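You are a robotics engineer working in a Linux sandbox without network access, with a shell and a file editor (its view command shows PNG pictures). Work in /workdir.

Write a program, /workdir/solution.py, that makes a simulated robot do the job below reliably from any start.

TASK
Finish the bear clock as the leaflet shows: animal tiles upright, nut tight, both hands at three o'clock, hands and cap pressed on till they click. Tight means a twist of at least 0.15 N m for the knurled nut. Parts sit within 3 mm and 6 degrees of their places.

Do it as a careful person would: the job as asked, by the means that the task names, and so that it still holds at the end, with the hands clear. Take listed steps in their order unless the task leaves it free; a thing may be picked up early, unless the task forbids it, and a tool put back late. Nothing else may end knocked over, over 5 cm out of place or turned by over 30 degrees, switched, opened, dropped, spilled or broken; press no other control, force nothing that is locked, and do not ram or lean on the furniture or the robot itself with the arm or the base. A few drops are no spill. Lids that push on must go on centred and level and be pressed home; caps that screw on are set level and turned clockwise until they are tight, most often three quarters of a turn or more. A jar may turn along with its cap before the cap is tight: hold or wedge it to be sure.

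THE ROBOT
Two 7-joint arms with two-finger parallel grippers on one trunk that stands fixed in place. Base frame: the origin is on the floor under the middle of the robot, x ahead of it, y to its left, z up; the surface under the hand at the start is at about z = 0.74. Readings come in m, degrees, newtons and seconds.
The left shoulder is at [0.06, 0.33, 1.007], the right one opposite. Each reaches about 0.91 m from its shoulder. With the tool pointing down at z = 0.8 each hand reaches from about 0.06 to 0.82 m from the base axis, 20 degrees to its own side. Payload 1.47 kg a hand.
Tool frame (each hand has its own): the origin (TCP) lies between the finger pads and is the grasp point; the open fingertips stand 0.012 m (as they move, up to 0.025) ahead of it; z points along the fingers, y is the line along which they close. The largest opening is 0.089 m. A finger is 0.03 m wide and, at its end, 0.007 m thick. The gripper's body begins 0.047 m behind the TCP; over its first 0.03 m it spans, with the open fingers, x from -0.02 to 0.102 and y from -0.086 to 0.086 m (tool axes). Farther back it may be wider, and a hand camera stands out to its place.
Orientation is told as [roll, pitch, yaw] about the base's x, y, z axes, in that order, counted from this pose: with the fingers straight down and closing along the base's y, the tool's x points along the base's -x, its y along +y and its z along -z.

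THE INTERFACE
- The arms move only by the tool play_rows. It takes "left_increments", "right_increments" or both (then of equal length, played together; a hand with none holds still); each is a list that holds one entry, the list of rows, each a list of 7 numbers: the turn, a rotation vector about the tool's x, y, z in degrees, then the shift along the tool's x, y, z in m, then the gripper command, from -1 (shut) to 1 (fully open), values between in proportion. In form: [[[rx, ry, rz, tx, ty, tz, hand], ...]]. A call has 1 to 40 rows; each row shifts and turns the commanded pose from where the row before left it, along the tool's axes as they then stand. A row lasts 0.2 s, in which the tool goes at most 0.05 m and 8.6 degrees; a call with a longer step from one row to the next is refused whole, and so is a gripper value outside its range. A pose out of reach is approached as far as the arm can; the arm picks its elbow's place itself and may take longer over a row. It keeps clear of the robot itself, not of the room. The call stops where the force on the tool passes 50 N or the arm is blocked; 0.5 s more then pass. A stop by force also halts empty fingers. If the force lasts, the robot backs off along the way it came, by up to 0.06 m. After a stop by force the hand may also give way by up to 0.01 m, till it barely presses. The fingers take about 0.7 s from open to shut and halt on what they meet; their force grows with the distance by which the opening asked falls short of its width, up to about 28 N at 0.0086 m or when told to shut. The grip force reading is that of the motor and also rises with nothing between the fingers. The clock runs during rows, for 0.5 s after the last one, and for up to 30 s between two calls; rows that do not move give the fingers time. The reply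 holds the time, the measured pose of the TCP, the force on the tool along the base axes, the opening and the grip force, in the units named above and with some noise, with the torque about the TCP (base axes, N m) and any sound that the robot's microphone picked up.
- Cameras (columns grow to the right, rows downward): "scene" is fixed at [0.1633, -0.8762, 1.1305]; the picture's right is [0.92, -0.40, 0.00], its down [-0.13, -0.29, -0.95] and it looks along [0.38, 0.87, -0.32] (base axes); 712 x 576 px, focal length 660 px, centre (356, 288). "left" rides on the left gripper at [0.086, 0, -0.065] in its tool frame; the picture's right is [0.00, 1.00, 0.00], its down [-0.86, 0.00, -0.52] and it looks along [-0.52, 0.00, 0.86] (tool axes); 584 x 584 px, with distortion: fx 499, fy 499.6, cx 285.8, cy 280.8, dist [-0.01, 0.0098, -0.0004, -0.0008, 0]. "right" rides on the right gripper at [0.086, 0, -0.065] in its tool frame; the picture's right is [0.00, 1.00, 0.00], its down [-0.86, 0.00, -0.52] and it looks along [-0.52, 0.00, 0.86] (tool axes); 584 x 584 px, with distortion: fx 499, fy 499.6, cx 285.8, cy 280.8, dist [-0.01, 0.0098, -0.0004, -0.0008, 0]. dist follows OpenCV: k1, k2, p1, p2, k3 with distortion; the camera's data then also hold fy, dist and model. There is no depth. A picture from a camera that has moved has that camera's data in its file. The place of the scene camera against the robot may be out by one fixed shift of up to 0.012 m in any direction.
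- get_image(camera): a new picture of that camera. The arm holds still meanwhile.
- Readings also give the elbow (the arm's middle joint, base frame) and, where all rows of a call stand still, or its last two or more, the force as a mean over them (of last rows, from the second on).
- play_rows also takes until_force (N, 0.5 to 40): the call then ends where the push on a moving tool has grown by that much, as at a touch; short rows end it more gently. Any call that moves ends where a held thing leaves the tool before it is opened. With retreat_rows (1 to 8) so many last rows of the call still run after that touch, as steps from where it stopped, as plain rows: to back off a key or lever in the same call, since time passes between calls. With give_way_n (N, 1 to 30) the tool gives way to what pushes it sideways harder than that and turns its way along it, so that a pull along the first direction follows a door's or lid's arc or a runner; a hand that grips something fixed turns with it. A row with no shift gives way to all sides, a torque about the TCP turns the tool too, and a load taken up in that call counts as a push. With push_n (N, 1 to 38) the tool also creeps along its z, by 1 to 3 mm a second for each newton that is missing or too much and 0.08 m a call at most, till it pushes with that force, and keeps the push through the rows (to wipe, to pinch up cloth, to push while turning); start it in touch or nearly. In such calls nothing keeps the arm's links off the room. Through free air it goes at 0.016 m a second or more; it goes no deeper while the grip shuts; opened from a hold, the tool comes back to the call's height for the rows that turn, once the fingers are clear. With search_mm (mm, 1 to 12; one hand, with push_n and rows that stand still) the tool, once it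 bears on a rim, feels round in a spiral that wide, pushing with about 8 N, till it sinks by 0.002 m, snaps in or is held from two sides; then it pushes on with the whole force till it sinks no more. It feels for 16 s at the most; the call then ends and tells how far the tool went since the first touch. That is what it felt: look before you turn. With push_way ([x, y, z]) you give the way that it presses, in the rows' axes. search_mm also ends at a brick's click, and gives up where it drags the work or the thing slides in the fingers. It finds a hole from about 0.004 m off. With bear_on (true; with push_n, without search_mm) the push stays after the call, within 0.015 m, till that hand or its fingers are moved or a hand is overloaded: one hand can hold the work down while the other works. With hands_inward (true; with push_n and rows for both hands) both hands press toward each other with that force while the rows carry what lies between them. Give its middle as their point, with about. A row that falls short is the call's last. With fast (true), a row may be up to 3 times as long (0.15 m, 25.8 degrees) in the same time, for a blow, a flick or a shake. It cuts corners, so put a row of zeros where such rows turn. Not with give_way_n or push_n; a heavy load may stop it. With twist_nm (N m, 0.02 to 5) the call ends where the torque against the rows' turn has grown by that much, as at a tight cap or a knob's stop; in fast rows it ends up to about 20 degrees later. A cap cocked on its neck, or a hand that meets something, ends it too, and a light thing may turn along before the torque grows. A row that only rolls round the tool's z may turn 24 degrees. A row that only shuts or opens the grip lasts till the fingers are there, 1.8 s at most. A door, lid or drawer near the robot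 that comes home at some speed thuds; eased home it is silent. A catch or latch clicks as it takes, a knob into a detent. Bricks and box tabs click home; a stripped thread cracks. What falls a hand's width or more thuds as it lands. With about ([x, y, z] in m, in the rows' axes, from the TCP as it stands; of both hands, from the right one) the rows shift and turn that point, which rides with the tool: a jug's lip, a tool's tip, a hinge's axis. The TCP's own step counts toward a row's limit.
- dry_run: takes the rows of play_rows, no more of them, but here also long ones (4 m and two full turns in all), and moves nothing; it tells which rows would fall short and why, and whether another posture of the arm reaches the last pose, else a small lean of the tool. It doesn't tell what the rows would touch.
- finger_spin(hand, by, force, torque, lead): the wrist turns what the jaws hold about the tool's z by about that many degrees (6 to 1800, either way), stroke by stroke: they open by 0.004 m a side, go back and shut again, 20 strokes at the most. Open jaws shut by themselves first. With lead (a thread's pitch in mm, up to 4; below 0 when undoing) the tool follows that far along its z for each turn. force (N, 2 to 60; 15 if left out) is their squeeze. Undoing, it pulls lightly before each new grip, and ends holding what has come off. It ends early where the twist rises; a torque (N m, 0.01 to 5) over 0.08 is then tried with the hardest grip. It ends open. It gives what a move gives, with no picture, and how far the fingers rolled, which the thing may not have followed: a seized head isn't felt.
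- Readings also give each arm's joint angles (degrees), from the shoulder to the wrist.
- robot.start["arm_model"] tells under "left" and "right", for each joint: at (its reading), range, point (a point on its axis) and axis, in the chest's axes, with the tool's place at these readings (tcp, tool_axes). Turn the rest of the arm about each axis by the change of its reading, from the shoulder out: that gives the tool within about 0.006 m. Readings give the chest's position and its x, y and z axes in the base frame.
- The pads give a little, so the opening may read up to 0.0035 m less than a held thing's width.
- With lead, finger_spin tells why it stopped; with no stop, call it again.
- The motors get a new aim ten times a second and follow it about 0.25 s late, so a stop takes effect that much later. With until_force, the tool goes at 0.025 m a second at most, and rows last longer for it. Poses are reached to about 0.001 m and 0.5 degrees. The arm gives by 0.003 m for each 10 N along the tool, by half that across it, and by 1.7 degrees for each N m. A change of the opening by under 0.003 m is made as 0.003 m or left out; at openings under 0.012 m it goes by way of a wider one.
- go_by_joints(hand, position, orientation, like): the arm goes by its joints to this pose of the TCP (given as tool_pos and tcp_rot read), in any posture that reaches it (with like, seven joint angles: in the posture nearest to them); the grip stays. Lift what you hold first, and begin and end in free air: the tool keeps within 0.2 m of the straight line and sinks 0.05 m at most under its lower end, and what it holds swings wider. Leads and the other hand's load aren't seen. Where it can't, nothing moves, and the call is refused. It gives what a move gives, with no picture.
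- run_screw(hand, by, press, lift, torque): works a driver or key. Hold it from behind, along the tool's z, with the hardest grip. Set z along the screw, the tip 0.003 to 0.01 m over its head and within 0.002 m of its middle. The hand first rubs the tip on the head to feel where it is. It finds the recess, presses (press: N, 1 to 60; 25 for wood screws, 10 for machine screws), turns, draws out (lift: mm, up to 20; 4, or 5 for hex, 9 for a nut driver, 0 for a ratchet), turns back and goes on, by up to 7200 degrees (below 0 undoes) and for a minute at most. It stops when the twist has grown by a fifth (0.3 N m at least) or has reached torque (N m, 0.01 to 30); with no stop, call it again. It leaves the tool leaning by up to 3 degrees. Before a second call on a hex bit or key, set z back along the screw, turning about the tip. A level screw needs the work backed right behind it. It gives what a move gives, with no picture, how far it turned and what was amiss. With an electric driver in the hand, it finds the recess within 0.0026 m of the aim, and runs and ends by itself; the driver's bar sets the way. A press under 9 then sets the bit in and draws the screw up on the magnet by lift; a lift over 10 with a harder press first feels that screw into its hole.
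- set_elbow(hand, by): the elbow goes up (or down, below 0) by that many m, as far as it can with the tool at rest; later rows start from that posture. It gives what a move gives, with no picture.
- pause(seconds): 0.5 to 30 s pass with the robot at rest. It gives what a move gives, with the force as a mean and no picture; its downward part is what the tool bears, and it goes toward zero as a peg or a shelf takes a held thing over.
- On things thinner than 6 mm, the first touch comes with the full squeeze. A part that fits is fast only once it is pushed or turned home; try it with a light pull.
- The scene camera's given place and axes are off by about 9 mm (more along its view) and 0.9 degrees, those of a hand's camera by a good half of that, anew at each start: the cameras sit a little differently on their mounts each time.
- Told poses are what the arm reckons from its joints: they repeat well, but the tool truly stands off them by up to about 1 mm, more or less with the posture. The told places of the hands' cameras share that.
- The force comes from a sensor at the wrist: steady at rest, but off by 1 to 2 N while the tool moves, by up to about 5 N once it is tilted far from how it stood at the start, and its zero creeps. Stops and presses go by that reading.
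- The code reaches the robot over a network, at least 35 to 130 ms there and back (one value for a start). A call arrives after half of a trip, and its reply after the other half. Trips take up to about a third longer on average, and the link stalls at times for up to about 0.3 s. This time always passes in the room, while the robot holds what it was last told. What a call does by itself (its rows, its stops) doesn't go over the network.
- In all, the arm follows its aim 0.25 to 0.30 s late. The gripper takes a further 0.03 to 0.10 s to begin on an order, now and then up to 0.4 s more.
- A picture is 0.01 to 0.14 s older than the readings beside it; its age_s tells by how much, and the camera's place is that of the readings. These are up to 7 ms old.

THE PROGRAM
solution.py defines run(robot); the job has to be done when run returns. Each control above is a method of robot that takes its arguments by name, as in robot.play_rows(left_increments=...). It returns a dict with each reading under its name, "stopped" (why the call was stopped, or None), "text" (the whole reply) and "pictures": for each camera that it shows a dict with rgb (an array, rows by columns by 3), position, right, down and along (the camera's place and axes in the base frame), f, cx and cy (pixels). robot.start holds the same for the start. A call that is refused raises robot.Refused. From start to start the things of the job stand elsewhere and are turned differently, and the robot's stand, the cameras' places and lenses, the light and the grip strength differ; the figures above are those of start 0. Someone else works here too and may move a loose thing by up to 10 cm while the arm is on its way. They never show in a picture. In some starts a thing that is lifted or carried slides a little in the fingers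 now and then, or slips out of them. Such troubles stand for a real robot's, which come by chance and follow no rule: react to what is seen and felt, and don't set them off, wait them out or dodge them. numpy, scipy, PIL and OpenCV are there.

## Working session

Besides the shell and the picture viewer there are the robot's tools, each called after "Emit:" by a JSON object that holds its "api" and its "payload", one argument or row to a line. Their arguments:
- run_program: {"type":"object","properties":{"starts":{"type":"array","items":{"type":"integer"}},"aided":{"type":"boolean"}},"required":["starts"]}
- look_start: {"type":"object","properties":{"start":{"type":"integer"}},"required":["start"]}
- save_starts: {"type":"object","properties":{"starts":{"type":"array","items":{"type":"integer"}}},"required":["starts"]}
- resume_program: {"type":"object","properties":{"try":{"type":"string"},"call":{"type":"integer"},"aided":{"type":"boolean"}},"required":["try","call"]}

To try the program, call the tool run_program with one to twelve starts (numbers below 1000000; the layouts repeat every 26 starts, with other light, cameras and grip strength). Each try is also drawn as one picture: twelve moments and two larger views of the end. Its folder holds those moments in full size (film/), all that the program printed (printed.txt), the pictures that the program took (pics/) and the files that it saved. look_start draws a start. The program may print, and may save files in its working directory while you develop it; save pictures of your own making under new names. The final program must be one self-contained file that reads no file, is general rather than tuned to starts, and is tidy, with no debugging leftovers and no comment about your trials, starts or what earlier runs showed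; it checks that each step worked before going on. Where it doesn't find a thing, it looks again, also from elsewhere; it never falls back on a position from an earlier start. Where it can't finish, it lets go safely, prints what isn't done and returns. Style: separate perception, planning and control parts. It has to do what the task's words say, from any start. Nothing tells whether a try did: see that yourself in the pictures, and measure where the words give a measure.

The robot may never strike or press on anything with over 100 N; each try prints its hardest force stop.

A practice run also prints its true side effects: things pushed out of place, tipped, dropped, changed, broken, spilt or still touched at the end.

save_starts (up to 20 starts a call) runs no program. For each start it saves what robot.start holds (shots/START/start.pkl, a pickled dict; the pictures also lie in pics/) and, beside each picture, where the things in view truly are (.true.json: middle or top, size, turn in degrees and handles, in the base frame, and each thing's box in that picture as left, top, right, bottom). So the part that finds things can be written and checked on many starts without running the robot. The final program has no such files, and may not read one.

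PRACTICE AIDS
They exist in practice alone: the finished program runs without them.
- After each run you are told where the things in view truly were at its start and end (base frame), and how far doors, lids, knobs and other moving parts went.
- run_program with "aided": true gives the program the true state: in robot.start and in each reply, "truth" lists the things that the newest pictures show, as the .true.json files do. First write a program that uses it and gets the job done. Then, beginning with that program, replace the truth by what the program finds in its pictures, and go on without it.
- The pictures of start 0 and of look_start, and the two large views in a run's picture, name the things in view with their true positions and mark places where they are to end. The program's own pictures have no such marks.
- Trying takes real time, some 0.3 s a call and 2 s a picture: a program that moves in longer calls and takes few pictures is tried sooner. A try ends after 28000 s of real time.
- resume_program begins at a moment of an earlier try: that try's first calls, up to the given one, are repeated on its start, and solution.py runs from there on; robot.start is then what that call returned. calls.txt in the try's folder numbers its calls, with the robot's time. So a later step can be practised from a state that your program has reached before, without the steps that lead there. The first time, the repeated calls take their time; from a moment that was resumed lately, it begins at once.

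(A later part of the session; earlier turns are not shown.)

```bash
cd /workdir; cat dev/src/00_head.py dev/src/10_models.py
```

```text
"""Assemble the bear clock as its leaflet shows.

Order of work: rosette, knurled nut, animal tiles, flower tiles, short hand, long hand, cap.
The file has five sections: geometry, models, perception, planning, and control.
Poses are 4x4 matrices in the base frame, lengths are in metres and angles in degrees.
"""
from collections import namedtuple
from contextlib import suppress
from dataclasses import dataclass, field, replace
from functools import lru_cache
from itertools import product, takewhile

import cv2
import numpy as np
from scipy.ndimage import gaussian_filter1d
from scipy.optimize import least_squares
from scipy.spatial.transform import Rotation

MM = 0.001


class Trouble(Exception):
    """A step did not work; the message says what was seen or felt."""


# ======================================================================================
# Geometry
# ======================================================================================

def frame(position=(0, 0, 0), rotation=np.eye(3)):
    pose = np.eye(4)
    pose[:3, :3] = rotation
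    pose[:3, 3] = position
    return pose


def turn(axis, degrees):
    return Rotation.from_euler(axis, degrees, degrees=True).as_matrix()


def flat_pose(x, y, z, yaw):
    return frame((x, y, z), turn("z", yaw))


def nudge(delta):
    """Pose from a shift and a rotation vector (radians)."""
    return frame(delta[:3], Rotation.from_rotvec(delta[3:]).as_matrix())


def inverse(pose):
    return frame(-pose[:3, :3].T @ pose[:3, 3], pose[:3, :3].T)


def apply(pose, points):
    return np.asarray(points) @ pose[:3, :3].T + pose[:3, 3]


def shifted(pose, x=0.0, y=0.0, z=0.0):
    return frame(pose[:3, 3] + (x, y, z), pose[:3, :3])


def yaw_of(pose):
    return float(np.degrees(np.arctan2(pose[1, 0], pose[0, 0])))


def lean_of(pose):
    return float(np.degrees(np.arccos(np.clip(pose[2, 2], -1, 1))))


def wrap(degrees, period=360.0):
    return (degrees + period / 2) % period - period / 2


def gap_between(a, b):
    """Distance of two poses seen from above."""
    return float(np.linalg.norm(a[:2, 3] - b[:2, 3]))


def angle_between(a, b):
    return float(np.degrees(Rotation.from_matrix(a[:3, :3].T @ b[:3, :3]).magnitude()))


def between(a, b, share):
    way = Rotation.from_matrix(a[:3, :3].T @ b[:3, :3]).as_rotvec()
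    return frame(a[:3, 3] + share * (b[:3, 3] - a[:3, 3]), a[:3, :3] @ Rotation.from_rotvec(share * way).as_matrix())


def paced(start, goal, stride=0.04, degrees=8.0):
    """One pose per row on the way to a goal, in even steps no longer than the stride and the angle."""
    count = 1 + int(max(np.linalg.norm(goal[:3, 3] - start[:3, 3]) / stride, angle_between(start, goal) / degrees))
    return [between(start, goal, (row + 1) / count) for row in range(count)]


def unit(vectors):
    return vectors / np.maximum(np.linalg.norm(vectors, axis=-1, keepdims=True), 1e-12)


def at_height(xy, z):
    xy = np.asarray(xy, float)
    return np.concatenate([xy, np.broadcast_to(z, xy.shape[:-1])[..., None]], -1)


def circle(radius, count):
    angles = np.linspace(0, 2 * np.pi, count, endpoint=False)
    return np.stack([np.cos(angles), np.sin(angles)], 1) * np.reshape(radius, (-1, 1))


def grid(xs, ys):
    return np.stack(np.meshgrid(xs, ys, indexing="ij"), -1)


def resample(polygon, count):
    """Evenly spaced points on a closed polygon, and the direction of travel at each."""
    steps = np.roll(polygon, -1, 0) - polygon
    lengths = np.linalg.norm(steps, axis=1)
    ends = np.cumsum(lengths)
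    along = (np.arange(count) + 0.5) * ends[-1] / count
    side = np.searchsorted(ends, along)
    share = 1 - (ends[side] - along) / lengths[side]
    return polygon[side] + steps[side] * share[:, None], unit(steps[side])


Box = namedtuple("Box", "pose low high corner", defaults=(0.0,))       # its upright edges are rounded by `corner`


def cylinder(pose, radius, bottom, top):
    return Box(pose, (-radius, -radius, bottom), (radius, radius, top), radius)


def distance_to(boxes, points):
    """Distance from each point to the nearest of the boxes; negative inside."""
    nearest = np.full(points.shape[:-1], np.inf)
    for box in boxes:
        low, high = np.array(box.low), np.array(box.high)
        beyond = np.abs(apply(inverse(box.pose), points) - (low + high) / 2) - (high - low) / 2
        x, y, z = beyond[..., 0] + box.corner, beyond[..., 1] + box.corner, beyond[..., 2]
        flat = np.hypot(np.maximum(x, 0), np.maximum(y, 0)) + np.minimum(np.maximum(x, y), 0) - box.corner
        nearest = np.minimum(nearest, np.hypot(np.maximum(flat, 0), np.maximum(z, 0)) + np.minimum(np.maximum(flat, z), 0))
    return nearest


def hidden_by(boxes, eye, points):
    """Which points have one of the boxes between them and the eye."""
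    hidden = np.zeros(points.shape[:-1], bool)
    for box in boxes:
        local = inverse(box.pose)
        start = apply(local, eye)
        way = apply(local, points) - start
        way[np.abs(way) < 1e-9] = 1e-9
        first, second = (np.array(box.low) - start) / way, (np.array(box.high) - start) / way
        enter, leave = np.minimum(first, second).max(-1), np.maximum(first, second).min(-1)
        hidden |= (enter < leave) & (enter < 1) & (leave > 0)
    return hidden


# ======================================================================================
# Models: the kit, its surroundings and the gripper
# ======================================================================================

TABLE_Z = 0.740

# The clock's frame lies in the middle of its top face, with x toward 12 o'clock.
CLOCK_HEIGHT = 0.030
CLOCK_RADIUS = 0.134
DIAL_RADIUS = 0.0799
DIAL_HEIGHT = 0.0004
POCKET_RING = 0.105
POCKET_HALF = 0.0153
POCKET_DEPTH = 0.005
SPINDLE_HEIGHT = 0.048
EARS = np.array([[0.108, 0.098], [0.108, -0.098]])
EAR_RADIUS = 0.025
NUMERALS = MM * np.array([                       # centres of the ink of 1 to 12
    (54.81, -31.91), (31.64, -55.28), (-0.10, -64.40), (-32.12, -55.96), (-55.23, -31.67), (-64.16, 0.36),
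    (-53.70, 31.97), (-32.06, 55.65), (0.25, 63.96), (31.88, 54.90), (55.00, 32.07), (63.71, -0.35)])

# The leaflet's frame lies under the middle of its lower edge, with x away from the robot.
LEAFLET_HALF_WIDTH = 0.210
LEAFLET_HEIGHT = 0.265
LEAFLET_SLOPE = 0.56                             # how far it leans back per unit of height

# The free part of the table around the clock, up to the walls and the neighbouring kit.
ROOM_AHEAD, ROOM_BEHIND, ROOM_LEFT, ROOM_RIGHT = 0.39, 0.39, 0.62, 0.57


def pocket_centre(hour):
    angle = np.radians(30 * hour)
    return POCKET_RING * np.array([np.cos(angle), -np.sin(angle)])


@dataclass(frozen=True)
class Kind:
    """A kind of part. Its frame lies in the middle of its foot; x is the picture's up or the hand's tip."""
    name: str
    shape: str
    colour: tuple
    width: float                                 # between the pads
    height: float
    symmetry: float                              # degrees after which it looks the same; 0 if round
    marks: tuple = ()                            # ellipses on a tile: x, y, half axes (mm), turn, colour
    hole: float = 0.0                            # radius
    blade: float = 0.0                           # from a hand's hub to its tip

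    @property
    def flats(self):
        """The first heading at which the pads lie flat on it, and the step to the next; a hand's hub has eight."""
        return {"tile": (0, 90), "rosette": (22.5, 45), "hand": (22.5, 45), "nut": (15, 30), "cap": (0, 15)}[self.shape]

    @property
    def radius(self):
        return self.width * {"tile": 0.65, "rosette": 0.55}.get(self.shape, 0.52)


def both_sides(x, y, along, across, angle, colour):
    return (x, y, along, across, angle, colour), (x, -y, along, across, -angle, colour)


WHITE, BLACK, RED, ORANGE, CREAM = (225, 222, 220), (48, 44, 52), (215, 45, 65), (215, 140, 45), (205, 195, 175)
MARK_HEIGHT = 0.0146
FLOWER = (*both_sides(4.2, 4.2, 4.3, 3.35, 45, WHITE), *both_sides(-4.2, 4.2, 4.3, 3.35, -45, WHITE),
          (0, 0, 2.4, 2.4, 0, ORANGE))
HEN_FACE = (*both_sides(8.4, 4.0, 3.7, 2.6, 25, RED), (9.2, 0, 4.1, 2.5, 0, RED),
            *both_sides(-1.0, 5.5, 1.65, 1.45, 0, BLACK), *both_sides(-8.0, 1.2, 2.2, 1.25, 0, RED),
            *both_sides(-6.0, 10.0, 3.9, 2.6, -25, CREAM), (-3.5, 0, 2.4, 2.9, 0, ORANGE))
COW_FACE = (*both_sides(7.0, 10.0, 4.3, 3.2, 43, BLACK), *both_sides(9.5, 3.4, 2.3, 1.35, 15, CREAM),
            *both_sides(0.5, 4.6, 1.3, 1.1, 0, BLACK), (-6.5, 0, 4.0, 7.3, 0, (220, 195, 195)),
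            *both_sides(-6.0, 2.65, 0.7, 0.65, 0, (110, 80, 80)))
PIGLET_FACE = (*both_sides(9.0, 9.0, 3.8, 3.3, 0, (228, 215, 222)), (9.0, 0, 1.65, 2.9, 0, (220, 125, 150)),
               *both_sides(1.0, 6.0, 1.3, 1.15, 0, BLACK), (-4.0, 0, 3.15, 4.3, 0, (205, 115, 140)),
               *both_sides(-4.5, 1.7, 1.0, 0.7, 0, (140, 65, 80)))
PANDA_FACE = (*both_sides(1.0, 8.5, 4.2, 3.15, -55, BLACK), (-2.5, 0, 1.3, 1.85, 0, BLACK),
              (8.5, 0, 1.5, 1.1, 0, BLACK), *both_sides(8.0, 3.0, 1.1, 1.1, 0, BLACK),
              *both_sides(1.0, 7.6, 0.8, 0.8, 0, WHITE))


def tile_kind(name, colour, marks):
    return Kind(name, "tile", colour, 0.029, 0.014, 90 if marks is FLOWER else 360, marks)


HEN = tile_kind("hen tile", WHITE, HEN_FACE)
COW = tile_kind("cow tile", WHITE, COW_FACE)
PIGLET = tile_kind("piglet tile", (222, 182, 202), PIGLET_FACE)
PANDA = tile_kind("panda tile", WHITE, PANDA_FACE)
PINK = tile_kind("pink flower tile", (222, 125, 162), FLOWER)
YELLOW = tile_kind("yellow flower tile", (212, 180, 65), FLOWER)
BLUE = tile_kind("blue flower tile", (80, 135, 205), FLOWER)
GREEN = tile_kind("green flower tile", (88, 165, 108), FLOWER)
ROSETTE = Kind("rosette", "rosette", (225, 152, 178), 0.040, 0.009, 45, hole=0.0047)
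NUT = Kind("knurled nut", "nut", (135, 100, 30), 0.024, 0.012, 30, hole=0.0043)
SHORT_HAND = Kind("short hand", "hand", (45, 65, 135), 0.016, 0.010, 360, hole=0.0032, blade=0.050)
LONG_HAND = Kind("long hand", "hand", (170, 45, 48), 0.016, 0.010, 360, hole=0.0024, blade=0.074)
CAP = Kind("cap", "cap", (200, 165, 45), 0.014, 0.013, 0)
NUT_BOSS = 0.0087                                # radius of the collar under the knurl
TILES = (HEN, COW, PIGLET, PANDA, PINK, YELLOW, BLUE, GREEN)
FITTINGS = (ROSETTE, LONG_HAND, SHORT_HAND, NUT, CAP)

Step = namedtuple("Step", "kind seat")           # the seat is the part's pose in the clock's frame


def in_pocket(kind, hour):
    return Step(kind, flat_pose(*pocket_centre(hour), -POCKET_DEPTH, 0))


def on_spindle(kind, height, yaw=0):
    return Step(kind, flat_pose(0, 0, height, yaw))


LEAFLET_STEPS = (
    on_spindle(ROSETTE, 0.0), on_spindle(NUT, 0.009),
    in_pocket(PANDA, 9), in_pocket(COW, 3), in_pocket(HEN, 12), in_pocket(PIGLET, 6),
    in_pocket(PINK, 1), in_pocket(YELLOW, 2), in_pocket(BLUE, 4), in_pocket(GREEN, 5),
    in_pocket(PINK, 7), in_pocket(YELLOW, 8), in_pocket(BLUE, 10), in_pocket(GREEN, 11),
    on_spindle(SHORT_HAND, 0.022, -90), on_spindle(LONG_HAND, 0.0325), on_spindle(CAP, 0.043))

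# Contours are points with tangents that run anticlockwise round the thing, as the eye sees it.
Contour = namedtuple("Contour", "points tangents")


def joined(*contours):
    return Contour(np.concatenate([c.points for c in contours]), np.concatenate([c.tangents for c in contours]))


def selected(contour, keep):
    return Contour(contour.points[keep], contour.tangents[keep])


def flat_contour(polygon, z, count):
    points, tangents = resample(polygon, count)
    return Contour(at_height(points, z), at_height(tangents, 0))


def prism_contours(polygon, bottom, top, count, eye):
    """The outline of an upright prism, and the near rim of its top."""
    rim = flat_contour(polygon, top, count)
    facing = np.cross(rim.tangents, eye - rim.points)[:, 2] < 0
    return Contour(at_height(rim.points[:, :2], np.where(facing, bottom, top)), rim.tangents), selected(rim, facing)


def convex_outline(cloud, count, eye):
    rays = unit(cloud - eye)
    along = unit(rays.mean(0))
    across = unit(np.cross(along, (0.31, 0.83, 0.46)))
    picture = np.stack([rays @ across, rays @ np.cross(across, along)], 1) / (rays @ along)[:, None]
    return Contour(*resample(cloud[cv2.convexHull(picture.astype(np.float32), returnPoints=False)[:, 0]], count))


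def tile_cloud(half=0.0145, corner=0.0048, edge=0.0038, bottom=0.001, top=0.015):
    """Points on a tile's skin: rounded at its upright corners and round its top."""
    around = circle(1, 32) @ turn("z", 360 / 64)[:2, :2]
    rings = [at_height(np.sign(around) * (half - corner) + around * corner, bottom)]
    for angle in np.radians(np.linspace(0, 90, 6)):
        ring = np.sign(around) * (half - corner) + around * (corner - edge * (1 - np.cos(angle)))
        rings.append(at_height(ring, top - edge * (1 - np.sin(angle))))
    return np.concatenate(rings)


TILE_CLOUD = tile_cloud()
CAP_CLOUD = MM * np.concatenate([at_height(circle(r, 36), z) for r, z in
                                 ((7, 0), *((r, 13.3 - 3.8 * (r / 7) ** 2) for r in (7, 6, 5, 4, 3, 2, 1)))])


def body_of(kind):
    """Outline from above, bottom and top of the rosette, the nut's knurl or a hand's hub."""
    angles = np.linspace(0, 2 * np.pi, 192, endpoint=False)
    if kind is ROSETTE:
        return circle(0.0189 + 0.0029 * np.cos(4 * angles) ** 2, 192), 0.0005, kind.height
    if kind is NUT:
        return circle(0.0113 + 0.0016 * np.cos(6 * angles) ** 2, 192), 0.0032, kind.height
    return circle(kind.width / 2, 192), 0.0, kind.height


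def cloud_of(kind):
    """Points on the skin of a part's body."""
    if kind.shape in ("tile", "cap"):
        return CAP_CLOUD if kind is CAP else TILE_CLOUD
    outline, bottom, top = body_of(kind)
    foot = circle(NUT_BOSS, 48) if kind is NUT else outline
    return np.concatenate([at_height(foot, 0), at_height(outline, bottom), at_height(outline, top)])


def blade_of(kind):
    """Outline from above, bottom and top of a hand's blade."""
    shoulder = kind.blade - 0.014
    outline = np.array([(0.0075, -0.00405), (shoulder, -0.006), (kind.blade, 0), (shoulder, 0.006), (0.0075, 0.00405)])
    return outline, 0.0 if kind is SHORT_HAND else 0.0015, 0.0021


def mark_outline(mark):
    x, y, along, across, angle, _ = mark
    return MM * ((circle(1, 24) * (along, across)) @ turn("z", angle)[:2, :2].T + (x, y))


def covered_by_mark(points, mark):
    x, y, along, across, angle, _ = mark
    local = (points[:, :2] / MM - (x, y)) @ turn("z", angle)[:2, :2]
    return np.hypot(local[:, 0] / (along + 0.5), local[:, 1] / (across + 0.5)) < 1


@lru_cache(None)
def face_contour(marks):
    """The free edges of the larger marks on a tile."""
    marks = [mark for mark in marks if min(mark[2:4]) > 1.0]
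    contours = []
    for mark in marks:
        contour = flat_contour(mark_outline(mark), MARK_HEIGHT, int(4 + 2 * (mark[2] + mark[3])))
        for other in marks:
            if other is not mark:
                contour = selected(contour, ~covered_by_mark(contour.points, other))
        contours.append(contour)
    return joined(*contours)


def unhidden(contour, eye, *drums):
    """The stretches of a contour that no drum (radius, bottom, top) round the z axis hides from the eye."""
    rays = contour.points[:, None] + unit(eye - contour.points)[:, None] * np.arange(MM, 0.025, MM)[:, None]
    return selected(contour, distance_to([cylinder(frame(), *drum) for drum in drums], rays).min(1) > 0)


def fallen_nut_contour(eye):
    knurl, bottom, top = body_of(NUT)
    rims = [flat_contour(knurl, z, 96) for z in (bottom, top)] + [flat_contour(circle(NUT_BOSS, 48), 0, 60)]
    rims += [flat_contour(circle(NUT.hole, 32), z, 24) for z in (0, top)]
    return unhidden(joined(*rims), eye, (0.011, bottom, top), (NUT_BOSS, 0, top))


def part_contours(kind, eye):
    """A part's outline and the edges inside it, for an eye given in the part's frame."""
    if kind.shape in ("tile", "cap"):
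        outline = convex_outline(cloud_of(kind), 72, eye)
        return outline, face_contour(kind.marks) if kind.marks else selected(outline, slice(0))
    if kind is NUT and eye[2] - kind.height < 0.2 * np.linalg.norm(eye):
        return convex_outline(cloud_of(kind), 24, eye), fallen_nut_contour(eye)
    outline, rim = prism_contours(*body_of(kind), 48 if kind.blade else 96, eye)
    hole = flat_contour(circle(kind.hole, 32), kind.height, 24)
    if kind.blade:
        blade, _ = prism_contours(*blade_of(kind), 70, eye)
        root = (outline.points[:, 0] > 0) & (np.abs(outline.points[:, 1]) < 0.005) & (outline.points[:, 2] < MM)
        outline = joined(selected(outline, ~root), unhidden(blade, eye, (kind.width / 2 + MM, 0.002, kind.height)))
    return outline, joined(rim, hole)


def part_boxes(kind, pose, margin=0.0015):
    half = (kind.width / 2 if kind.shape == "tile" else kind.radius) + margin
    boxes = [Box(pose, (-half, -half, 0), (half, half, kind.height + margin), 0.004 if kind.shape == "tile" else half)]
    if kind.blade:
        boxes.append(Box(pose, (0, -0.006 - margin, 0), (kind.blade + margin, 0.006 + margin, 0.002 + margin)))
    return boxes


FULL_OPENING = 0.089
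PAD_HALF_WIDTH = 0.015
CAMERA_PLACE = np.array([0.086, 0, -0.065])
CAMERA_VIEW = np.array([-0.517, 0, 0.856])


def fingertip_reach(opening):
    """How far the fingertips stand ahead of the TCP."""
    return float(np.interp(opening, (0, 0.018, 0.029, 0.036, 0.0446, 0.067, 0.089),
                           (0.0245, 0.025, 0.0248, 0.0244, 0.0236, 0.0193, 0.0122)))


def finger_boxes(tool, opening, margin=0.0012):
    tip, inner = fingertip_reach(opening), opening / 2 - margin
    boxes = []
    for half, thick, front, back in ((0.015, 0.007, 0, 0.042), (0.010, 0.014, 0.008, 0.045), (0.014, 0.045, 0.040, 0.08)):
        for near, far in ((inner, inner + thick + 2 * margin), (-inner - thick - 2 * margin, -inner)):
            boxes.append(Box(tool, (-half - margin, near, tip - back), (half + margin, far, tip - front + margin)))
    return boxes
```

```bash
cd /workdir; sed -n 1,340p dev/src/20_perception.py
```

```text
# ======================================================================================
# Perception
# ======================================================================================

Sighting = namedtuple("Sighting", "kind pose quality")
Matches = namedtuple("Matches", "points normals pixels weights")


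class View:
    """One picture of a hand camera, with the camera's pose and what blocks its sight."""

    def __init__(self, picture, mount, tool, opening):
        self.rgb = np.asarray(picture["rgb"], np.float32)
        self.told = camera_pose(picture)
        self.pose = self.told @ mount
        self.tool = tool
        self.fingers = finger_boxes(tool, opening)
        self.focal = np.array([picture["f"], picture.get("fy", picture["f"])], float)
        self.centre = np.array([picture["cx"], picture["cy"]], float)
        self.distortion = np.array(picture.get("dist", np.zeros(5)), float)

    @property
    def eye(self):
        return self.pose[:3, 3]

    def project(self, points):
        local = (points - self.eye) @ self.pose[:3, :3]
        depth = np.maximum(local[..., 2], 1e-3)
        x, y = np.clip(local[..., 0] / depth, -2, 2), np.clip(local[..., 1] / depth, -2, 2)
        k1, k2, p1, p2, k3 = self.distortion
        r2 = np.minimum(x * x + y * y, 1.5)
        radial = 1 + r2 * (k1 + r2 * (k2 + r2 * k3))
        return self.centre + self.focal * np.stack([x * radial + 2 * p1 * x * y + p2 * (r2 + 2 * x * x),
                                                    y * radial + 2 * p2 * x * y + p1 * (r2 + 2 * y * y)], -1)

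    def sees(self, points, blockers=(), border=4):
        pixels = self.project(points)
        inside = ((pixels > border) & (pixels < np.array(self.rgb.shape[1::-1]) - 1 - border)).all(-1)
        return inside & ~hidden_by([*self.fingers, *blockers], self.eye, points)

    def colours_at(self, points):
        return sample(self.rgb, self.project(points))

    def pixels_per_metre(self, point):
        return self.focal[0] / max((point - self.eye) @ self.pose[:3, 2], 0.02)

    def trace(self, contour, pose):
        """Pixels of a contour and its outward normals in the picture."""
        pixels = self.project(apply(pose, contour.points))
        along = unit(self.project(apply(pose, contour.points + 1e-4 * contour.tangents)) - pixels)
        return pixels, np.stack([-along[:, 1], along[:, 0]], 1)


def camera_pose(picture):
    axes = np.array([picture["right"], picture["down"], picture["along"]], float).T
    return frame(picture["position"], Rotation.from_matrix(axes).as_matrix())


def sample(image, pixels):
    """Interpolated values of an image at an array of pixels."""
    shape = pixels.shape[:-1]
    flat = pixels.reshape(-1, 2).astype(np.float32)
    count = len(flat)
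    flat = np.concatenate([flat, np.zeros((-count % 512 + 512, 2), np.float32)]).reshape(-1, 512, 2)
    values = cv2.remap(image, flat, None, cv2.INTER_LINEAR, borderMode=cv2.BORDER_REPLICATE)
    return values.reshape(-1, *image.shape[2:])[:count].reshape(*shape, *image.shape[2:])


def log_colour(rgb):
    return np.log(np.asarray(rgb, np.float32) + 8)


def chroma(logs):
    return np.stack([logs[..., 0] - logs[..., 1], logs[..., 2] - logs[..., 1]], -1)


# ---- Fitting a model's edges to a picture ---------------------------------------------

def match_edges(view, contour, pose, reach, blockers=()):
    """For each visible contour point, the clearest edge within `reach` pixels along its normal."""
    contour = selected(contour, view.sees(apply(pose, contour.points), blockers))
    pixels, normals = view.trace(contour, pose)
    steps = np.arange(-2 * (int(reach) + 3), 2 * (int(reach) + 3) + 1) / 2
    line = pixels[:, None] + normals[:, None] * steps[:, None]
    aside = (normals[:, ::-1] * (1, -1))[:, None]
    profile = sum(sample(view.rgb, line + k * aside) for k in (-1, 0, 1)) / 3
    slope = np.linalg.norm(gaussian_filter1d(profile, 1.6, axis=1, order=1), axis=2)
    contrast = slope / (gaussian_filter1d(profile.mean(2), 4, axis=1) + 25)
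    peaks = np.zeros_like(slope)
    peaks[:, 1:-1] = (slope[:, 1:-1] >= slope[:, :-2]) & (slope[:, 1:-1] > slope[:, 2:])
    merit = peaks * np.sqrt(contrast) * np.exp(-0.5 * (steps / reach) ** 2) * (np.abs(steps) <= reach + 0.5)
    best = np.clip(merit.argmax(1), 1, len(steps) - 2)
    rows = np.arange(len(best))
    before, top, after = slope[rows, best - 1], slope[rows, best], slope[rows, best + 1]
    offset = steps[best] + 0.25 * (before - after) / np.minimum(before - 2 * top + after, -1e-6)
    weights = np.clip((contrast[rows, best] - 0.008) / 0.025, 0, 1) * (merit[rows, best] > 0)
    return Matches(contour.points, normals, pixels + normals * np.clip(offset, -reach - 1, reach + 1)[:, None], weights)


def align(view, guess, match, spread, reaches, axes=np.eye(4)):
    """The pose near `guess` that best explains the matches, and the share of them that agree with it.

    `spread` tells how far the guess may be off: three shifts (mm) and three turns (degrees), along
    and about `axes`, which are given in the thing's own frame.
    """
    spread = np.concatenate([MM * np.array(spread[:3]), np.radians(spread[3:])])
    pivot, back, delta = guess @ axes, inverse(axes), np.zeros(6)
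    for reach in reaches:
        found = match(pivot @ nudge(delta) @ back, reach)
        if len(found.points) < 12:
            return guess, 0.0

        def misfit(d):
            return ((view.project(apply(pivot @ nudge(d) @ back, found.points)) - found.pixels) * found.normals).sum(1)

        error = misfit(delta)
        slopes = np.stack([(misfit(delta + 1e-5 * axis) - error) / 1e-5 for axis in np.eye(6)], 1)
        for _ in range(5):
            weighted = slopes.T * (found.weights / (1 + (error / (0.5 * reach)) ** 2) ** 2)
            step = -np.linalg.solve(weighted @ slopes + np.diag(spread ** -2), weighted @ error + delta / spread ** 2)
            delta = delta + step
            error = error + slopes @ step
    return pivot @ nudge(delta) @ back, float(np.mean(np.minimum(found.weights, 1) * (np.abs(error) < 1.0)))


# ---- The clock ------------------------------------------------------------------------

def spot_clock(view):
    """Rough pose of the clock from its wooden ring and pale dial, or None. Its 12 is the far numeral."""
    cell = 0.002
    xy = grid(np.arange(0.25, 1.05, cell), np.arange(-0.45, 0.45, cell))
    points = at_height(xy, TABLE_Z + CLOCK_HEIGHT)
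    tint = chroma(log_colour(view.colours_at(points)))
    seen = view.sees(points)
    tint -= np.median(tint[seen & (np.linalg.norm(tint, axis=-1) < 0.25)], 0)
    wood = (((tint[..., 0] > 0.12) & (tint[..., 1] < -0.10)) * 2.0 - 1) * seen
    radius = np.linalg.norm(grid(*[np.arange(-75, 76) * cell] * 2), axis=-1)
    pattern = np.select([radius < DIAL_RADIUS, radius < CLOCK_RADIUS, radius < 0.15], [-1.0, 1.0, -1.0])
    score = cv2.filter2D(wood, -1, pattern / np.abs(pattern).sum(), borderType=cv2.BORDER_CONSTANT)
    if score.max() < 0.5:
        return None
    centre = points[np.unravel_index(score.argmax(), score.shape)]
    poses = [flat_pose(*centre, yaw) for yaw in np.arange(-15, 15, 0.5)]
    ink = at_height((NUMERALS[:, None] + circle(0.0025, 8)).reshape(-1, 2), 0)
    return min(poses, key=lambda pose: log_colour(view.colours_at(apply(pose, ink))).mean())


def match_numerals(view, pose, blockers):
    """The centre of the ink of each numeral that is wholly in sight."""
    patch = grid(*[np.arange(-0.0125, 0.0126, 0.0003)] * 2).reshape(-1, 2)
    patch = patch[np.linalg.norm(patch, axis=1) < 0.0125]
    rim = np.linalg.norm(patch, axis=1) > 0.0115
    basis = at_height(patch, 1.0)
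    points, pixels = [], []
    for centre in at_height(NUMERALS, DIAL_HEIGHT):
        area = apply(pose, centre + at_height(patch, 0))
        if not view.sees(area[rim][::8], blockers, border=1).all():
            continue
        grey = view.colours_at(area).mean(1)
        paper = grey > 0.85 * np.percentile(grey, 70)
        grey = grey / (basis @ np.linalg.lstsq(basis[paper], grey[paper], rcond=None)[0])
        ink = np.clip(0.85 - grey, 0, None)
        if grey[rim].min() > 0.75 and ink.mean() > 0.01:
            points += [centre] * 2
            pixels += [view.project(ink @ area / ink.sum())] * 2
    count = len(points)
    return Matches(np.reshape(points, (-1, 3)), np.tile(np.eye(2), (count // 2, 1)), np.reshape(pixels, (-1, 2)),
                   np.full(count, 12.0))


def clock_contour():
    square = np.array([(1, -1), (1, 1), (-1, 1), (-1, -1)]) * POCKET_HALF
    pockets = [flat_contour(pocket_centre(hour) + square, 0, 24) for hour in range(12)]
    return joined(flat_contour(circle(DIAL_RADIUS, 360), DIAL_HEIGHT, 120), *pockets)


CLOCK_CONTOUR = clock_contour()


def fit_clock(view, guess, blockers, rough=False):
    """The clock's exact pose in this view, or None. `rough` allows for a poor guess and camera pose."""
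    scale = view.pixels_per_metre(guess[:3, 3]) * MM

    def match(pose, reach):
        edges = match_edges(view, CLOCK_CONTOUR, pose, reach, blockers)
        return Matches(*map(np.concatenate, zip(edges, match_numerals(view, pose, blockers))))

    if rough:
        guess, _ = align(view, guess, lambda pose, reach: match_edges(
            view, selected(CLOCK_CONTOUR, slice(120)), pose, reach, blockers),
            (8, 8, 4, 0.3, 0.3, 1), (10 * scale, 5 * scale))
        pose, quality = align(view, guess, match, (4, 4, 5, 1, 1, 2), (4 * scale, 2 * scale, 3, 2, 1.5))
    else:
        pose, quality = align(view, guess, match, (1.5, 1.5, 0.7, 0.1, 0.1, 0.3), (2 * scale, 3, 1.5))
    return pose if quality > (0.45 if rough else 0.68) else None


def calibrate(shots):
    """How the camera sits on its mount, and the clock's pose, from (told camera pose, clock in the camera) pairs."""
    probe = at_height(circle(0.1, 4), 0)

    def unpack(x):
        return nudge(x[:6]), flat_pose(x[6], x[7], x[8], np.degrees(x[9]))

    def misfit(x):
        mount, clock = unpack(x)
        errors = [apply(told @ mount @ seen, probe) - apply(clock, probe) for told, seen in shots]
        priors = [x[:3] / 0.005, x[3:6] / 0.01, [(x[8] - TABLE_Z - CLOCK_HEIGHT) / 0.0003]]
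        return np.concatenate([np.ravel(errors) / 0.0004, *priors])

    first = shots[0][0] @ shots[0][1]
    result = least_squares(misfit, np.r_[np.zeros(6), first[:3, 3], np.radians(yaw_of(first))], x_scale=1e-3)
    return (*unpack(result.x), float(np.abs(result.fun[:-7]).max() * 0.0004))


# ---- The leaflet ----------------------------------------------------------------------

def find_leaflet(views, clock):
    """The leaflet's pose from the line on the table where its bright, warm paper begins, or None."""
    cell, band = 0.002, 3
    ahead, aside = np.arange(0.06, 0.34, cell), np.arange(-0.38, 0.38, cell)
    table = apply(clock, at_height(grid(ahead, aside), -CLOCK_HEIGHT))
    blockers = [Box(clock, (-0.135, -0.135, -CLOCK_HEIGHT), (0.135, 0.135, 0.002))]
    total, count = np.zeros((2, *table.shape[:2]), np.float32)
    for view in views:
        paper = cv2.blur(log_colour(view.colours_at(table)) @ np.float32([1.5, 0.5, -1]), (3, 3))
        seen = view.sees(table, blockers)
        seen &= np.roll(seen, band, 0) & np.roll(seen, -band, 0)
        total += np.clip((np.roll(paper, -band, 0) - np.roll(paper, band, 0) - 0.08) / 0.2, 0, 1) * seen
        count += seen
    edge = np.where(count > 0, total / np.maximum(count, 1) - 0.4, 0).astype(np.float32)
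    lines = np.array(list(product(np.arange(0.12, 0.28, cell), np.arange(-15, 15.1, 0.5))))
    rows = (lines[:, :1] - np.tan(np.radians(lines[:, 1:])) * aside - ahead[0]) / cell
    along = sample(edge, np.stack(np.broadcast_arrays(np.arange(len(aside)), rows), -1))
    scores = cv2.blur(along, (int(2 * LEAFLET_HALF_WIDTH / cell), 1), borderType=cv2.BORDER_CONSTANT)
    line, middle = np.unravel_index(scores.argmax(), scores.shape)
    if scores.max() < 0.15:
        return None
    return clock @ flat_pose(ahead[0] + cell * (rows[line, middle] - 1), aside[middle], -CLOCK_HEIGHT, lines[line, 1])


# ---- The parts ------------------------------------------------------------------------

TABLE_TINT = np.array([-0.04, 0.08], np.float32)
FACE_CELL = 0.00075
FACE_GRID = grid(*[np.arange(-18, 19) * FACE_CELL] * 2)
FACE_MASK = np.linalg.norm(FACE_GRID, axis=-1) < 0.0132


def middle_of(part):
    return apply(part.pose, (0, 0, part.kind.height / 2))


def overlap(one, other):
    return np.linalg.norm(middle_of(one) - middle_of(other)) < 0.013


def lies_on_table(pose):
    return abs(pose[2, 3] - TABLE_Z) < 0.002 and lean_of(pose) < 4


def resting(kind, pose, level):
    """The pose, raised or lowered until the part touches a level."""
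    return shifted(pose, z=level - apply(pose, cloud_of(kind))[:, 2].min())


def has_fallen_over(pose):
    return lean_of(pose) > 45


def nearest_twin(kind, pose, reference):
    """The same resting pose of a symmetric part, told with the turn nearest to the reference's."""
    off = yaw_of(inverse(reference) @ pose)
    return pose @ flat_pose(0, 0, 0, (wrap(off, kind.symmetry) if kind.symmetry else 0) - off)


def toward_eye(view, point, z):
    """The point at height z on the line of sight through a point."""
    return point + (view.eye - point) * (z - point[..., 2:]) / (view.eye[2] - point[..., 2:])


def likeness(tint, kind, least=0.2):
    """From 0 to 1, how well tints (taken against the table's) agree with a kind's colour."""
    own = chroma(log_colour(kind.colour)) - TABLE_TINT
    along = tint @ own / (own @ own)
    aside = np.abs(tint @ (own[::-1] * (1, -1))) / (own @ own)
    return np.clip((along - least - 1.5 * aside) / 0.25, 0, 1).astype(np.float32)


def normalised(patches):
    """Face patches as unit vectors, without their mean colour and the slope of the light."""
    basis = np.linalg.qr(at_height(FACE_GRID[FACE_MASK], 1.0))[0].astype(np.float32)
    patches = patches - (patches @ basis) @ basis.T
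    return unit(patches.reshape(len(patches), -1))


@lru_cache(None)
def face_patterns():
    """Every tile's face at every tenth degree: the labels (kind, yaw) and the normalised patches."""
    labels, patches = [], []
    for kind in TILES:
        canvas = np.full((300, 300, 3), kind.colour, np.float32)
        for mark in kind.marks:
            cv2.fillPoly(canvas, [np.round(mark_outline(mark) * 1e4 + 150).astype(np.int32)], mark[-1])
        canvas = cv2.GaussianBlur(canvas, None, 7)
        for yaw in range(0, int(kind.symmetry), 10):
            labels.append((kind, yaw))
            patches.append(log_colour(sample(canvas, FACE_GRID[FACE_MASK] @ turn("z", yaw)[:2, :2] * 1e4 + 150)).T)
    return labels, normalised(np.array(patches))


def read_face(view, place, reach=8):
    """The tile whose face best matches the picture near a place (the pose of a foot)."""
    size = FACE_GRID.shape[0]
    xy = grid(*[np.arange(-(size // 2) - reach, size // 2 + reach + 1) * FACE_CELL] * 2)
    blur = max(0.3, 0.5 * FACE_CELL * view.pixels_per_metre(place[:3, 3]))
    pixels = view.project(apply(place, at_height(xy, MARK_HEIGHT)))
    logs = log_colour(sample(cv2.GaussianBlur(view.rgb, None, blur), pixels))
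    windows = np.lib.stride_tricks.sliding_window_view(logs, (size, size), axis=(0, 1))[..., FACE_MASK]
    labels, patterns = face_patterns()
    scores = normalised(windows.reshape(-1, *windows.shape[2:])) @ patterns.T
    spot, label = np.unravel_index(scores.argmax(), scores.shape)
    x, y = (np.array(divmod(spot, 2 * reach + 1)) - reach) * FACE_CELL
    kind, yaw = labels[label]
    return Sighting(kind, place @ flat_pose(x, y, 0, yaw), float(scores.max()))


def search_outline(view, mask, kind, place, reach, lie=None):
    """The pose near a place at which a part's outline best encloses its colour in `mask`.

    The part stands on its foot, unless `lie` gives another pose on the place.
    """
    period, lie = (max(kind.symmetry, 1), frame((-0.4 * kind.blade, 0, 0))) if lie is None else (180, lie)
    best = Sighting(kind, place, -1.0)
    shifts = at_height(grid(*[np.arange(-reach, reach + 1e-6, 0.0012)] * 2).reshape(-1, 2), 0)
    moved = view.project(apply(place, shifts)) - view.project(place[:3, 3])
    band = 0.0016 * view.pixels_per_metre(place[:3, 3])
    for yaw in np.arange(0, period, 4):
        pose = place @ flat_pose(0, 0, 0, yaw) @ lie
        outline, _ = part_contours(kind, apply(inverse(pose), view.eye))
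```

```bash
cd /workdir; sed -n 340,670p dev/src/20_perception.py
```

```text
        outline, _ = part_contours(kind, apply(inverse(pose), view.eye))
        pixels, normals = view.trace(outline, pose)
        pixels = pixels + moved[:, None]
        scores = (sample(mask, pixels - band * normals) - sample(mask, pixels + band * normals)).mean(1)
        if scores.max() > best.quality:
            best = Sighting(kind, shifted(pose, *(place[:3, :3] @ shifts[scores.argmax()])), float(scores.max()))
    return best


def fit_part(view, kind, guess, spread, reach=0.0015, axes=None):
    """A part's exact pose near a guess, with the share of its edges that were found.

    The spread is told in the base frame's axes, unless others are given.
    """
    shown = replace(kind, marks=()) if kind.marks and has_fallen_over(guess) else kind

    def match(pose, pixels):
        return match_edges(view, joined(*part_contours(shown, apply(inverse(pose), view.eye))), pose, pixels)

    axes = frame((0, 0, kind.height / 2), guess[:3, :3].T) if axes is None else axes
    first = max(2.5, reach * view.pixels_per_metre(guess[:3, 3]))
    return Sighting(kind, *align(view, guess, match, spread, np.geomspace(first, 1.5, 4), axes))


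def share_in_sight(view, part):
    outline, _ = part_contours(part.kind, apply(inverse(part.pose), view.eye))
    return view.sees(apply(part.pose, outline.points)).mean()


def best_fit(view, kind, guesses, spread, **options):
    """Of the fits from several guesses, the one that most edges speak for."""
    fits = [fit_part(view, kind, guess, spread, **options) for guess in guesses]
    return max(fits, key=lambda fit: (fit.quality - 0.55) * (0.3 + share_in_sight(view, fit)))


RESTING = (3, 3, 0.2, 0.1, 0.1, 8)               # spread of a part that lies on a known surface
TIPPED = (3, 3, 0.5, 2, 2, 8)                    # of one that has fallen over there
ASLANT = (4, 4, 4, 8, 8, 8)                      # of one that may lie anyhow
NEARBY = ((0, 0), *circle(0.0025, 6))            # shifts that allow for the two arms' seeing things a little apart


def peaks_of(image, size, least):
    smooth = cv2.GaussianBlur(cv2.blur(image, (size, size)), None, 2)
    spots = np.argwhere((smooth >= cv2.dilate(smooth, np.ones((size, size)))) & (smooth > least))
    kept = []
    for spot in spots:
        if all(np.linalg.norm(spot - other) > size for other in kept):
            kept.append(spot)
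    return [tuple(spot) for spot in kept]


def find_parts(view, xs, ys, free):
    """All parts that lie on the table within the ranges xs, ys. `free` tells which points show bare table."""
    cell = 0.0015
    points = at_height(grid(np.arange(*xs, cell), np.arange(*ys, cell)), TABLE_Z + 0.009)
    seen = view.sees(points) & free(points)
    if seen.sum() < 400:
        return []
    logs = log_colour(cv2.GaussianBlur(view.rgb, None, 0.7))
    top = sample(logs, view.project(points))
    table = np.median(top[seen], 0)
    top = np.where(seen[..., None], top, table)
    light = cv2.medianBlur(np.clip(40 * top.mean(-1), 0, 255).astype(np.uint8), 41) / 40
    tint = chroma(top - table)
    striking = np.maximum(np.clip((np.linalg.norm(tint, axis=-1) - 0.15) / 0.1, 0, 1),
                          np.clip((top.mean(-1) - light - 0.12) / 0.15, 0, 1)).astype(np.float32)
    found = []

    def accept(sighting):
        sighting = fit_part(view, sighting.kind, sighting.pose, RESTING)
        if sighting.quality > 0.5 and share_in_sight(view, sighting) > 0.85:
            found.append(sighting)

    def unclaimed(point):
        return not any(hidden_by(part_boxes(s.kind, s.pose), view.eye, point[None])[0] for s in found)

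    for spot in peaks_of(striking, 15, 0.45):
        face = read_face(view, frame(toward_eye(view, points[spot], TABLE_Z + 0.011) * (1, 1, 0) + (0, 0, TABLE_Z)))
        if face.quality > 0.6 and unclaimed(points[spot]):
            accept(face)
    for kind in FITTINGS:
        mask = likeness(chroma(logs - table), kind)
        size = int((0.6 * kind.blade or kind.width) / cell) | 1
        for spot in peaks_of(likeness(tint, kind), size, 0.1 if kind.blade else 0.4):
            if unclaimed(points[spot]):
                middle = toward_eye(view, points[spot], TABLE_Z + (0.003 if kind.blade else kind.height / 2))
                place = frame((*middle[:2], TABLE_Z))
                outline = search_outline(view, mask, kind, place, 0.004 + 0.25 * kind.blade)
                if outline.quality > 0.55:
                    accept(outline)
    return found


# ---- Parts that have been dropped -----------------------------------------------------

def colour_mask(view, kind, table_colour):
    """From 0 to 1, how much each pixel has a kind's colour."""
    logs = log_colour(cv2.GaussianBlur(view.rgb, None, 0.7)) - table_colour
    if kind.colour != WHITE:
        return likeness(chroma(logs), kind, least=0.45)
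    tint = cv2.GaussianBlur(chroma(logs), None, 1.5)
    pale = np.maximum(likeness(tint, kind, least=0.15), np.clip((logs.mean(-1) - 0.1) / 0.2, 0, 1))
    return pale * (np.linalg.norm(tint, axis=-1) < 0.25)


def likely_places(view, mask, kind, places):
    """The few places at which the mask has a patch about as large as the part."""
    inner, outer = (sample(mask, view.project(places[:, None] + at_height(circle(radii * 8, 16), kind.height / 2))).mean(1)
                    for radii in ((0.002, 0.006), (kind.radius + 0.008, kind.radius + 0.012)))
    return [frame(places[best]) for best in np.argsort(outer - inner)[:4] if inner[best] - outer[best] > 0.15]


def ways_to_lie(view, kind, mask, places):
    """For each way in which a part may lie near one of the places: its spread, and the poses that are worth a try."""
    def clearest(hints, count):
        return sorted((hint for hint in hints if hint.kind is kind), key=lambda hint: -hint.quality)[:count]

    likely = likely_places(view, mask, kind, places)
    if kind.shape == "tile":
        hints = clearest([read_face(view, frame(place)) for place in places], 2)
    else:
        hints = clearest([search_outline(view, mask, kind, place, 0.006 + 0.25 * kind.blade) for place in likely], 2)
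    yield RESTING, [hint.pose for hint in hints]
    rises, leans = (-0.005, 0, 0.006, 0.013, 0.022, 0.033, 0.044), ((0, 0), *circle(np.radians(20), 6))
    yield ASLANT, [swung(hint, toward_eye(view, middle_of(hint), middle_of(hint)[2] + rise), (*lean, 0))
                   for hint, rise, lean in product(hints, rises, leans)]
    for pitch in {"tile": (90, -90, 180), "nut": (90, -90, 180), "cap": (90, -90)}.get(kind.shape, ()):
        lie = resting(kind, frame(rotation=turn("y", pitch)) @ flat_pose(0, 0, -kind.height / 2, kind.flats[0]), 0)
        hints = clearest([search_outline(view, mask, kind, place, 0.009, lie) for place in likely], 1)
        yield TIPPED, [swung(hint, middle_of(hint) + slide * hint.pose[:3, 2], (0, 0, yaw))
                       for hint, slide, yaw in product(hints, MM * np.arange(-4, 5, 2), np.radians((-12, 0, 12)))]


def swung(part, middle, rotation):
    """A part's pose, turned by a rotation vector about its middle and with that middle put elsewhere."""
    return nudge((*middle, *rotation)) @ shifted(part.pose, *-middle_of(part))


def agreed(views, part, spread):
    """A sighting fitted to several views in turn, with the quality that they give it together."""
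    for view in views * 2:
        part = fit_part(view, part.kind, part.pose, spread)
    quality = np.mean([fit_part(view, part.kind, part.pose, (0.3, 0.3, 0.3, 1, 1, 1)).quality for view in views])
    return part._replace(quality=quality - (0.06 if spread is ASLANT else 0))


# ---- A part in the fingers ------------------------------------------------------------

def fit_held(view, kind, held):
    """Where a part is in the fingers, given where it was. Between the pads it can only slide, pitch and spin."""
    across = unit(inverse(held)[:3, 1] * (1, 1, 0))
    axes = frame((0, 0, kind.height / 2), np.array([np.cross(across, (0, 0, 1)), across, (0, 0, 1)]).T)
    spin = {"nut": 4, "hand": 2}.get(kind.shape, 1)
    best = fit_part(view, kind, view.tool @ held, (1.0, 0.6, 0.5, 0.3, 1.5, spin), axes=axes)
    if best.quality < 0.75:
        starts = [view.tool @ shifted(held, x=slide, z=slide) @ axes @ frame(rotation=turn("y", pitch)) @ inverse(axes)
                  for slide in np.arange(-0.0075, 0.008, 0.0015) for pitch in (-16, 0, 16)]
        slid = best_fit(view, kind, starts, (4, 0.6, 4, 0.3, 8, spin), axes=axes)
        slid = fit_part(view, kind, slid.pose, (2, 0.6, 2, 0.3, 3, spin), axes=axes)
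        best = slid if slid.quality > best.quality + 0.25 else best
    return best._replace(pose=inverse(view.tool) @ best.pose)


# ---- What is known of the table -------------------------------------------------------

@dataclass
class Scene:
    clock: np.ndarray
    middle: np.ndarray = None                    # where the clock stood at first; the room is told from there
    leaflet: np.ndarray = None
    loose: list = field(default_factory=list)    # sightings of the parts that lie about
    done: list = field(default_factory=list)     # steps whose part is in its place
    tried: list = field(default_factory=list)    # tool poses of grasps that have failed

    def walls(self):
        x, y = self.clock[:2, 3] if self.middle is None else self.middle
        return [Box(frame(), (x + ROOM_AHEAD, -2, 0), (2, 2, 2)), Box(frame(), (-2, y + ROOM_LEFT, 0), (2, 2, 2)),
                Box(frame(), (-2, -2, 0), (2, y - ROOM_RIGHT, TABLE_Z + 0.08))]

    def leaflet_box(self):
        """The leaflet or, until it is found, all the space in which it may stand."""
        half = LEAFLET_HALF_WIDTH if self.leaflet is not None else 0.31
        foot = self.leaflet if self.leaflet is not None else frame((*self.clock[:2, 3] + (0.14, 0), TABLE_Z))
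        sheet = foot @ frame(rotation=turn("y", np.degrees(np.arctan(LEAFLET_SLOPE))))
        return Box(sheet, (-0.003, -half, 0), (0.2, half, LEAFLET_HEIGHT * np.hypot(1, LEAFLET_SLOPE)))

    def clock_body(self):
        ears = [cylinder(self.clock @ frame((*ear, 0)), EAR_RADIUS, -CLOCK_HEIGHT, 0) for ear in EARS]
        return [cylinder(self.clock, CLOCK_RADIUS, -CLOCK_HEIGHT, 0), *ears]

    def on_clock(self, margin=0.0015):
        parts = [box for step in self.done for box in part_boxes(step.kind, self.clock @ step.seat, margin)]
        return [cylinder(self.clock, 0.003 + margin, 0, SPINDLE_HEIGHT), *parts]

    def obstacles(self, apart_from=None):
        """All that an arm could run into; the table comes first."""
        parts = [box for part in self.loose if part is not apart_from for box in part_boxes(part.kind, part.pose, 0)]
        return [Box(frame(), (-2, -2, 0), (2, 2, TABLE_Z)), *self.walls(), self.leaflet_box(),
                *self.clock_body(), *self.on_clock(0), *parts]

    def surface_at(self, xy):
        """The height of the clock's top where it stands, and the table's elsewhere."""
        return np.where(distance_to(self.clock_body(), at_height(xy, TABLE_Z + 0.01)) < 0, self.clock[2, 3], TABLE_Z)

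    def lacking(self, kind):
        """How many parts of a kind are neither in their places nor known to lie about."""
        return sum(step.kind is kind for step in LEAFLET_STEPS) - sum(known.kind is kind for known in self.done + self.loose)

    def is_threaded(self, kind, pose):
        """Whether a part at this pose has the spindle in its hole."""
        return kind.shape != "tile" and gap_between(pose, self.clock) < 0.004 and pose[2, 3] < self.clock[2, 3] + SPINDLE_HEIGHT

    def shows_table(self, view, points):
        leaflet = [] if self.leaflet is None else [self.leaflet_box()]
        solid = [*self.walls(), *leaflet, *self.clock_body()]
        return ((distance_to(solid, points) > 0.003) & ~hidden_by(leaflet, view.eye, points)
                & (distance_to(solid, toward_eye(view, points, self.clock[2, 3])) > 0.002))

    def note_clock(self, view, guess=None, blockers=()):
        """Bring the clock's pose up to date from a picture. Returns its pose as this picture has it, or None."""
        guess, blockers = self.clock if guess is None else guess, [*self.on_clock(), *blockers]

        def level(pose):
            return flat_pose(*pose[:2, 3], self.clock[2, 3], yaw_of(pose))

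        def starts():
            yield from (shifted(guess, *offset) for offset in (*NEARBY, *circle(0.005, 12)))
            rough = fit_clock(view, guess, blockers, rough=True)
            if rough is not None:
                yield level(rough)

        for start in starts():
            clock = fit_clock(view, start, blockers)
            if clock is not None:
                self.clock = level(clock)
                return clock
        return None

    def note_parts(self, view):
        """Bring the list of the parts on the table up to date from a picture. Strays stay as they are listed."""
        x, y = self.middle
        strays = [part for part in self.loose if not lies_on_table(part.pose)]
        found = find_parts(view, (x - ROOM_BEHIND, x + ROOM_AHEAD), (y - ROOM_RIGHT, y + ROOM_LEFT),
                           lambda points: self.shows_table(view, points))
        found = strays + [new for new in found if not any(overlap(new, stray) for stray in strays)]
        for old in self.loose:
            if any(overlap(old, new) for new in found):
                continue
            around = apply(old.pose, at_height(circle(old.kind.radius + 0.004, 12), 0.005))
            if view.sees(around).all() and self.shows_table(view, around).all() and view.pixels_per_metre(around[0]) > 1200:
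                old = fit_part(view, old.kind, old.pose, RESTING)
                if old.quality < 0.5:
                    continue
            found.append(old)
        self.loose = found

    def stray_fits(self, view, kind, near, reach):
        """The best fit, with its spread, for each way in which a part may lie within reach of a spot."""
        spots = (near + grid(*[np.arange(-0.14, 0.141, 0.01)] * 2)).reshape(-1, 2)
        places = at_height(spots, self.surface_at(spots))
        places = places[view.sees(places + (0, 0, 0.01), border=25)]
        bare = places[self.shows_table(view, places)]
        known = [(step.kind, self.clock @ step.seat) for step in self.done]
        known += [part[:2] for part in self.loose if part.quality > 0.75]
        alike = [box for other, pose in known if other is kind or other.colour == kind.colour or pose[2, 3] < TABLE_Z + 0.01
                 for box in part_boxes(other, pose)]
        free = distance_to([*self.walls(), self.leaflet_box(), *alike], places + (0, 0, 0.005)) > 0.006
        places = places[free & (np.abs(places[:, :2] - near).max(1) < reach)]
        if not len(places):
            return []
        sample_points = bare if len(bare) > 30 else apply(self.clock, at_height(circle(0.045, 40), 0))
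        mask = colour_mask(view, kind, np.median(log_colour(view.colours_at(sample_points)), 0))
        fits = [(best_fit(view, kind, guesses, spread, reach=0.002), spread)
                for spread, guesses in ways_to_lie(view, kind, mask, places) if guesses]
        return [(fit, spread) for fit, spread in fits if distance_to(alike, middle_of(fit)[None])[0] > 0.002]

    def suspect(self, view, kind, near):
        """A sighting of a missing part that calls for a closer look, or None. Nut and cap look much alike however they lie."""
        if kind in (NUT, CAP):
            seen = [part for part in self.loose if part.kind is kind]
            self.loose = [part for part in self.loose if part.kind is not kind]
            if seen:
                return max(seen, key=lambda part: part.quality)
        fits = self.stray_fits(view, kind, near, 0.15) if self.lacking(kind) > 0 else []
        return max((fit for fit, _ in fits if fit.quality > 0.45), key=lambda fit: fit.quality, default=None)

    def note_stray(self, views, suspect):
        """List a suspected part, lying in the way that fits all the views best."""
        fits = [agreed(views, *fit) for view in views
                for fit in self.stray_fits(view, suspect.kind, middle_of(suspect)[:2], 0.015 + suspect.kind.blade)]
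        _log("   STRAY", *[f"q{f.quality:.2f} lean {lean_of(f.pose):.0f} {middle_of(f) * 1e3}" for f in sorted(fits, key=lambda f: -f.quality)[:7:3]])
        best = max(fits, key=lambda fit: fit.quality, default=None)
        if best and best.quality > 0.5:
            self.loose = [part for part in self.loose if part.quality > 0.75 or not overlap(part, best)] + [best]

    def claim(self, view, part):
        """Strike a part off the loose ones, and tell its exact pose from a close picture."""
        flat = lies_on_table(part.pose)
        self.loose = [other for other in self.loose if other is not part]
        if flat:
            self.note_parts(view)
        seen = [other for other in self.loose if other.kind is part.kind and gap_between(other.pose, part.pose) < 0.005]
        fit = seen[0] if seen else best_fit(view, part.kind, [shifted(part.pose, *shift) for shift in NEARBY], RESTING)
        pose = nearest_twin(part.kind, fit.pose, part.pose)
        if fit.quality < 0.5 or angle_between(pose, part.pose) > 10:
            raise Trouble("it no longer lies as it did")
        self.loose = [other for other in self.loose if not any(other is same for same in seen)]
        return flat_pose(*pose[:2, 3], TABLE_Z, yaw_of(pose)) if flat else pose

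    def is_seated(self, view, kind, seat, degrees):
        """Whether a picture shows a part in its seat, which is given in the clock's frame."""
        clock = self.note_clock(view, blockers=part_boxes(kind, self.clock @ seat))
        if clock is None:
            return False
        seat = clock @ seat
        turns = {"hand": range(-60, 61, 6), "nut": (-10, 0, 10)}.get(kind.shape, (0,))
        part = best_fit(view, kind, [seat @ flat_pose(0, 0, 0, yaw) for yaw in turns], (2, 2, 2, 1, 1, 8))
        _rec(view, "part", kind.name, part.pose, part.quality)
        _log("   SEATED", kind.name, _d(seat, part.pose), round(part.quality, 2))
        off = inverse(seat) @ part.pose
        turned = 0 if kind in (NUT, CAP) else abs(yaw_of(off))
        sure = part.quality > (0.65 if kind.blade else 0.5) and share_in_sight(view, part) > 0.75
        return sure and np.linalg.norm(off[:3, 3]) < 0.0025 and turned < degrees and lean_of(off) < 5
```

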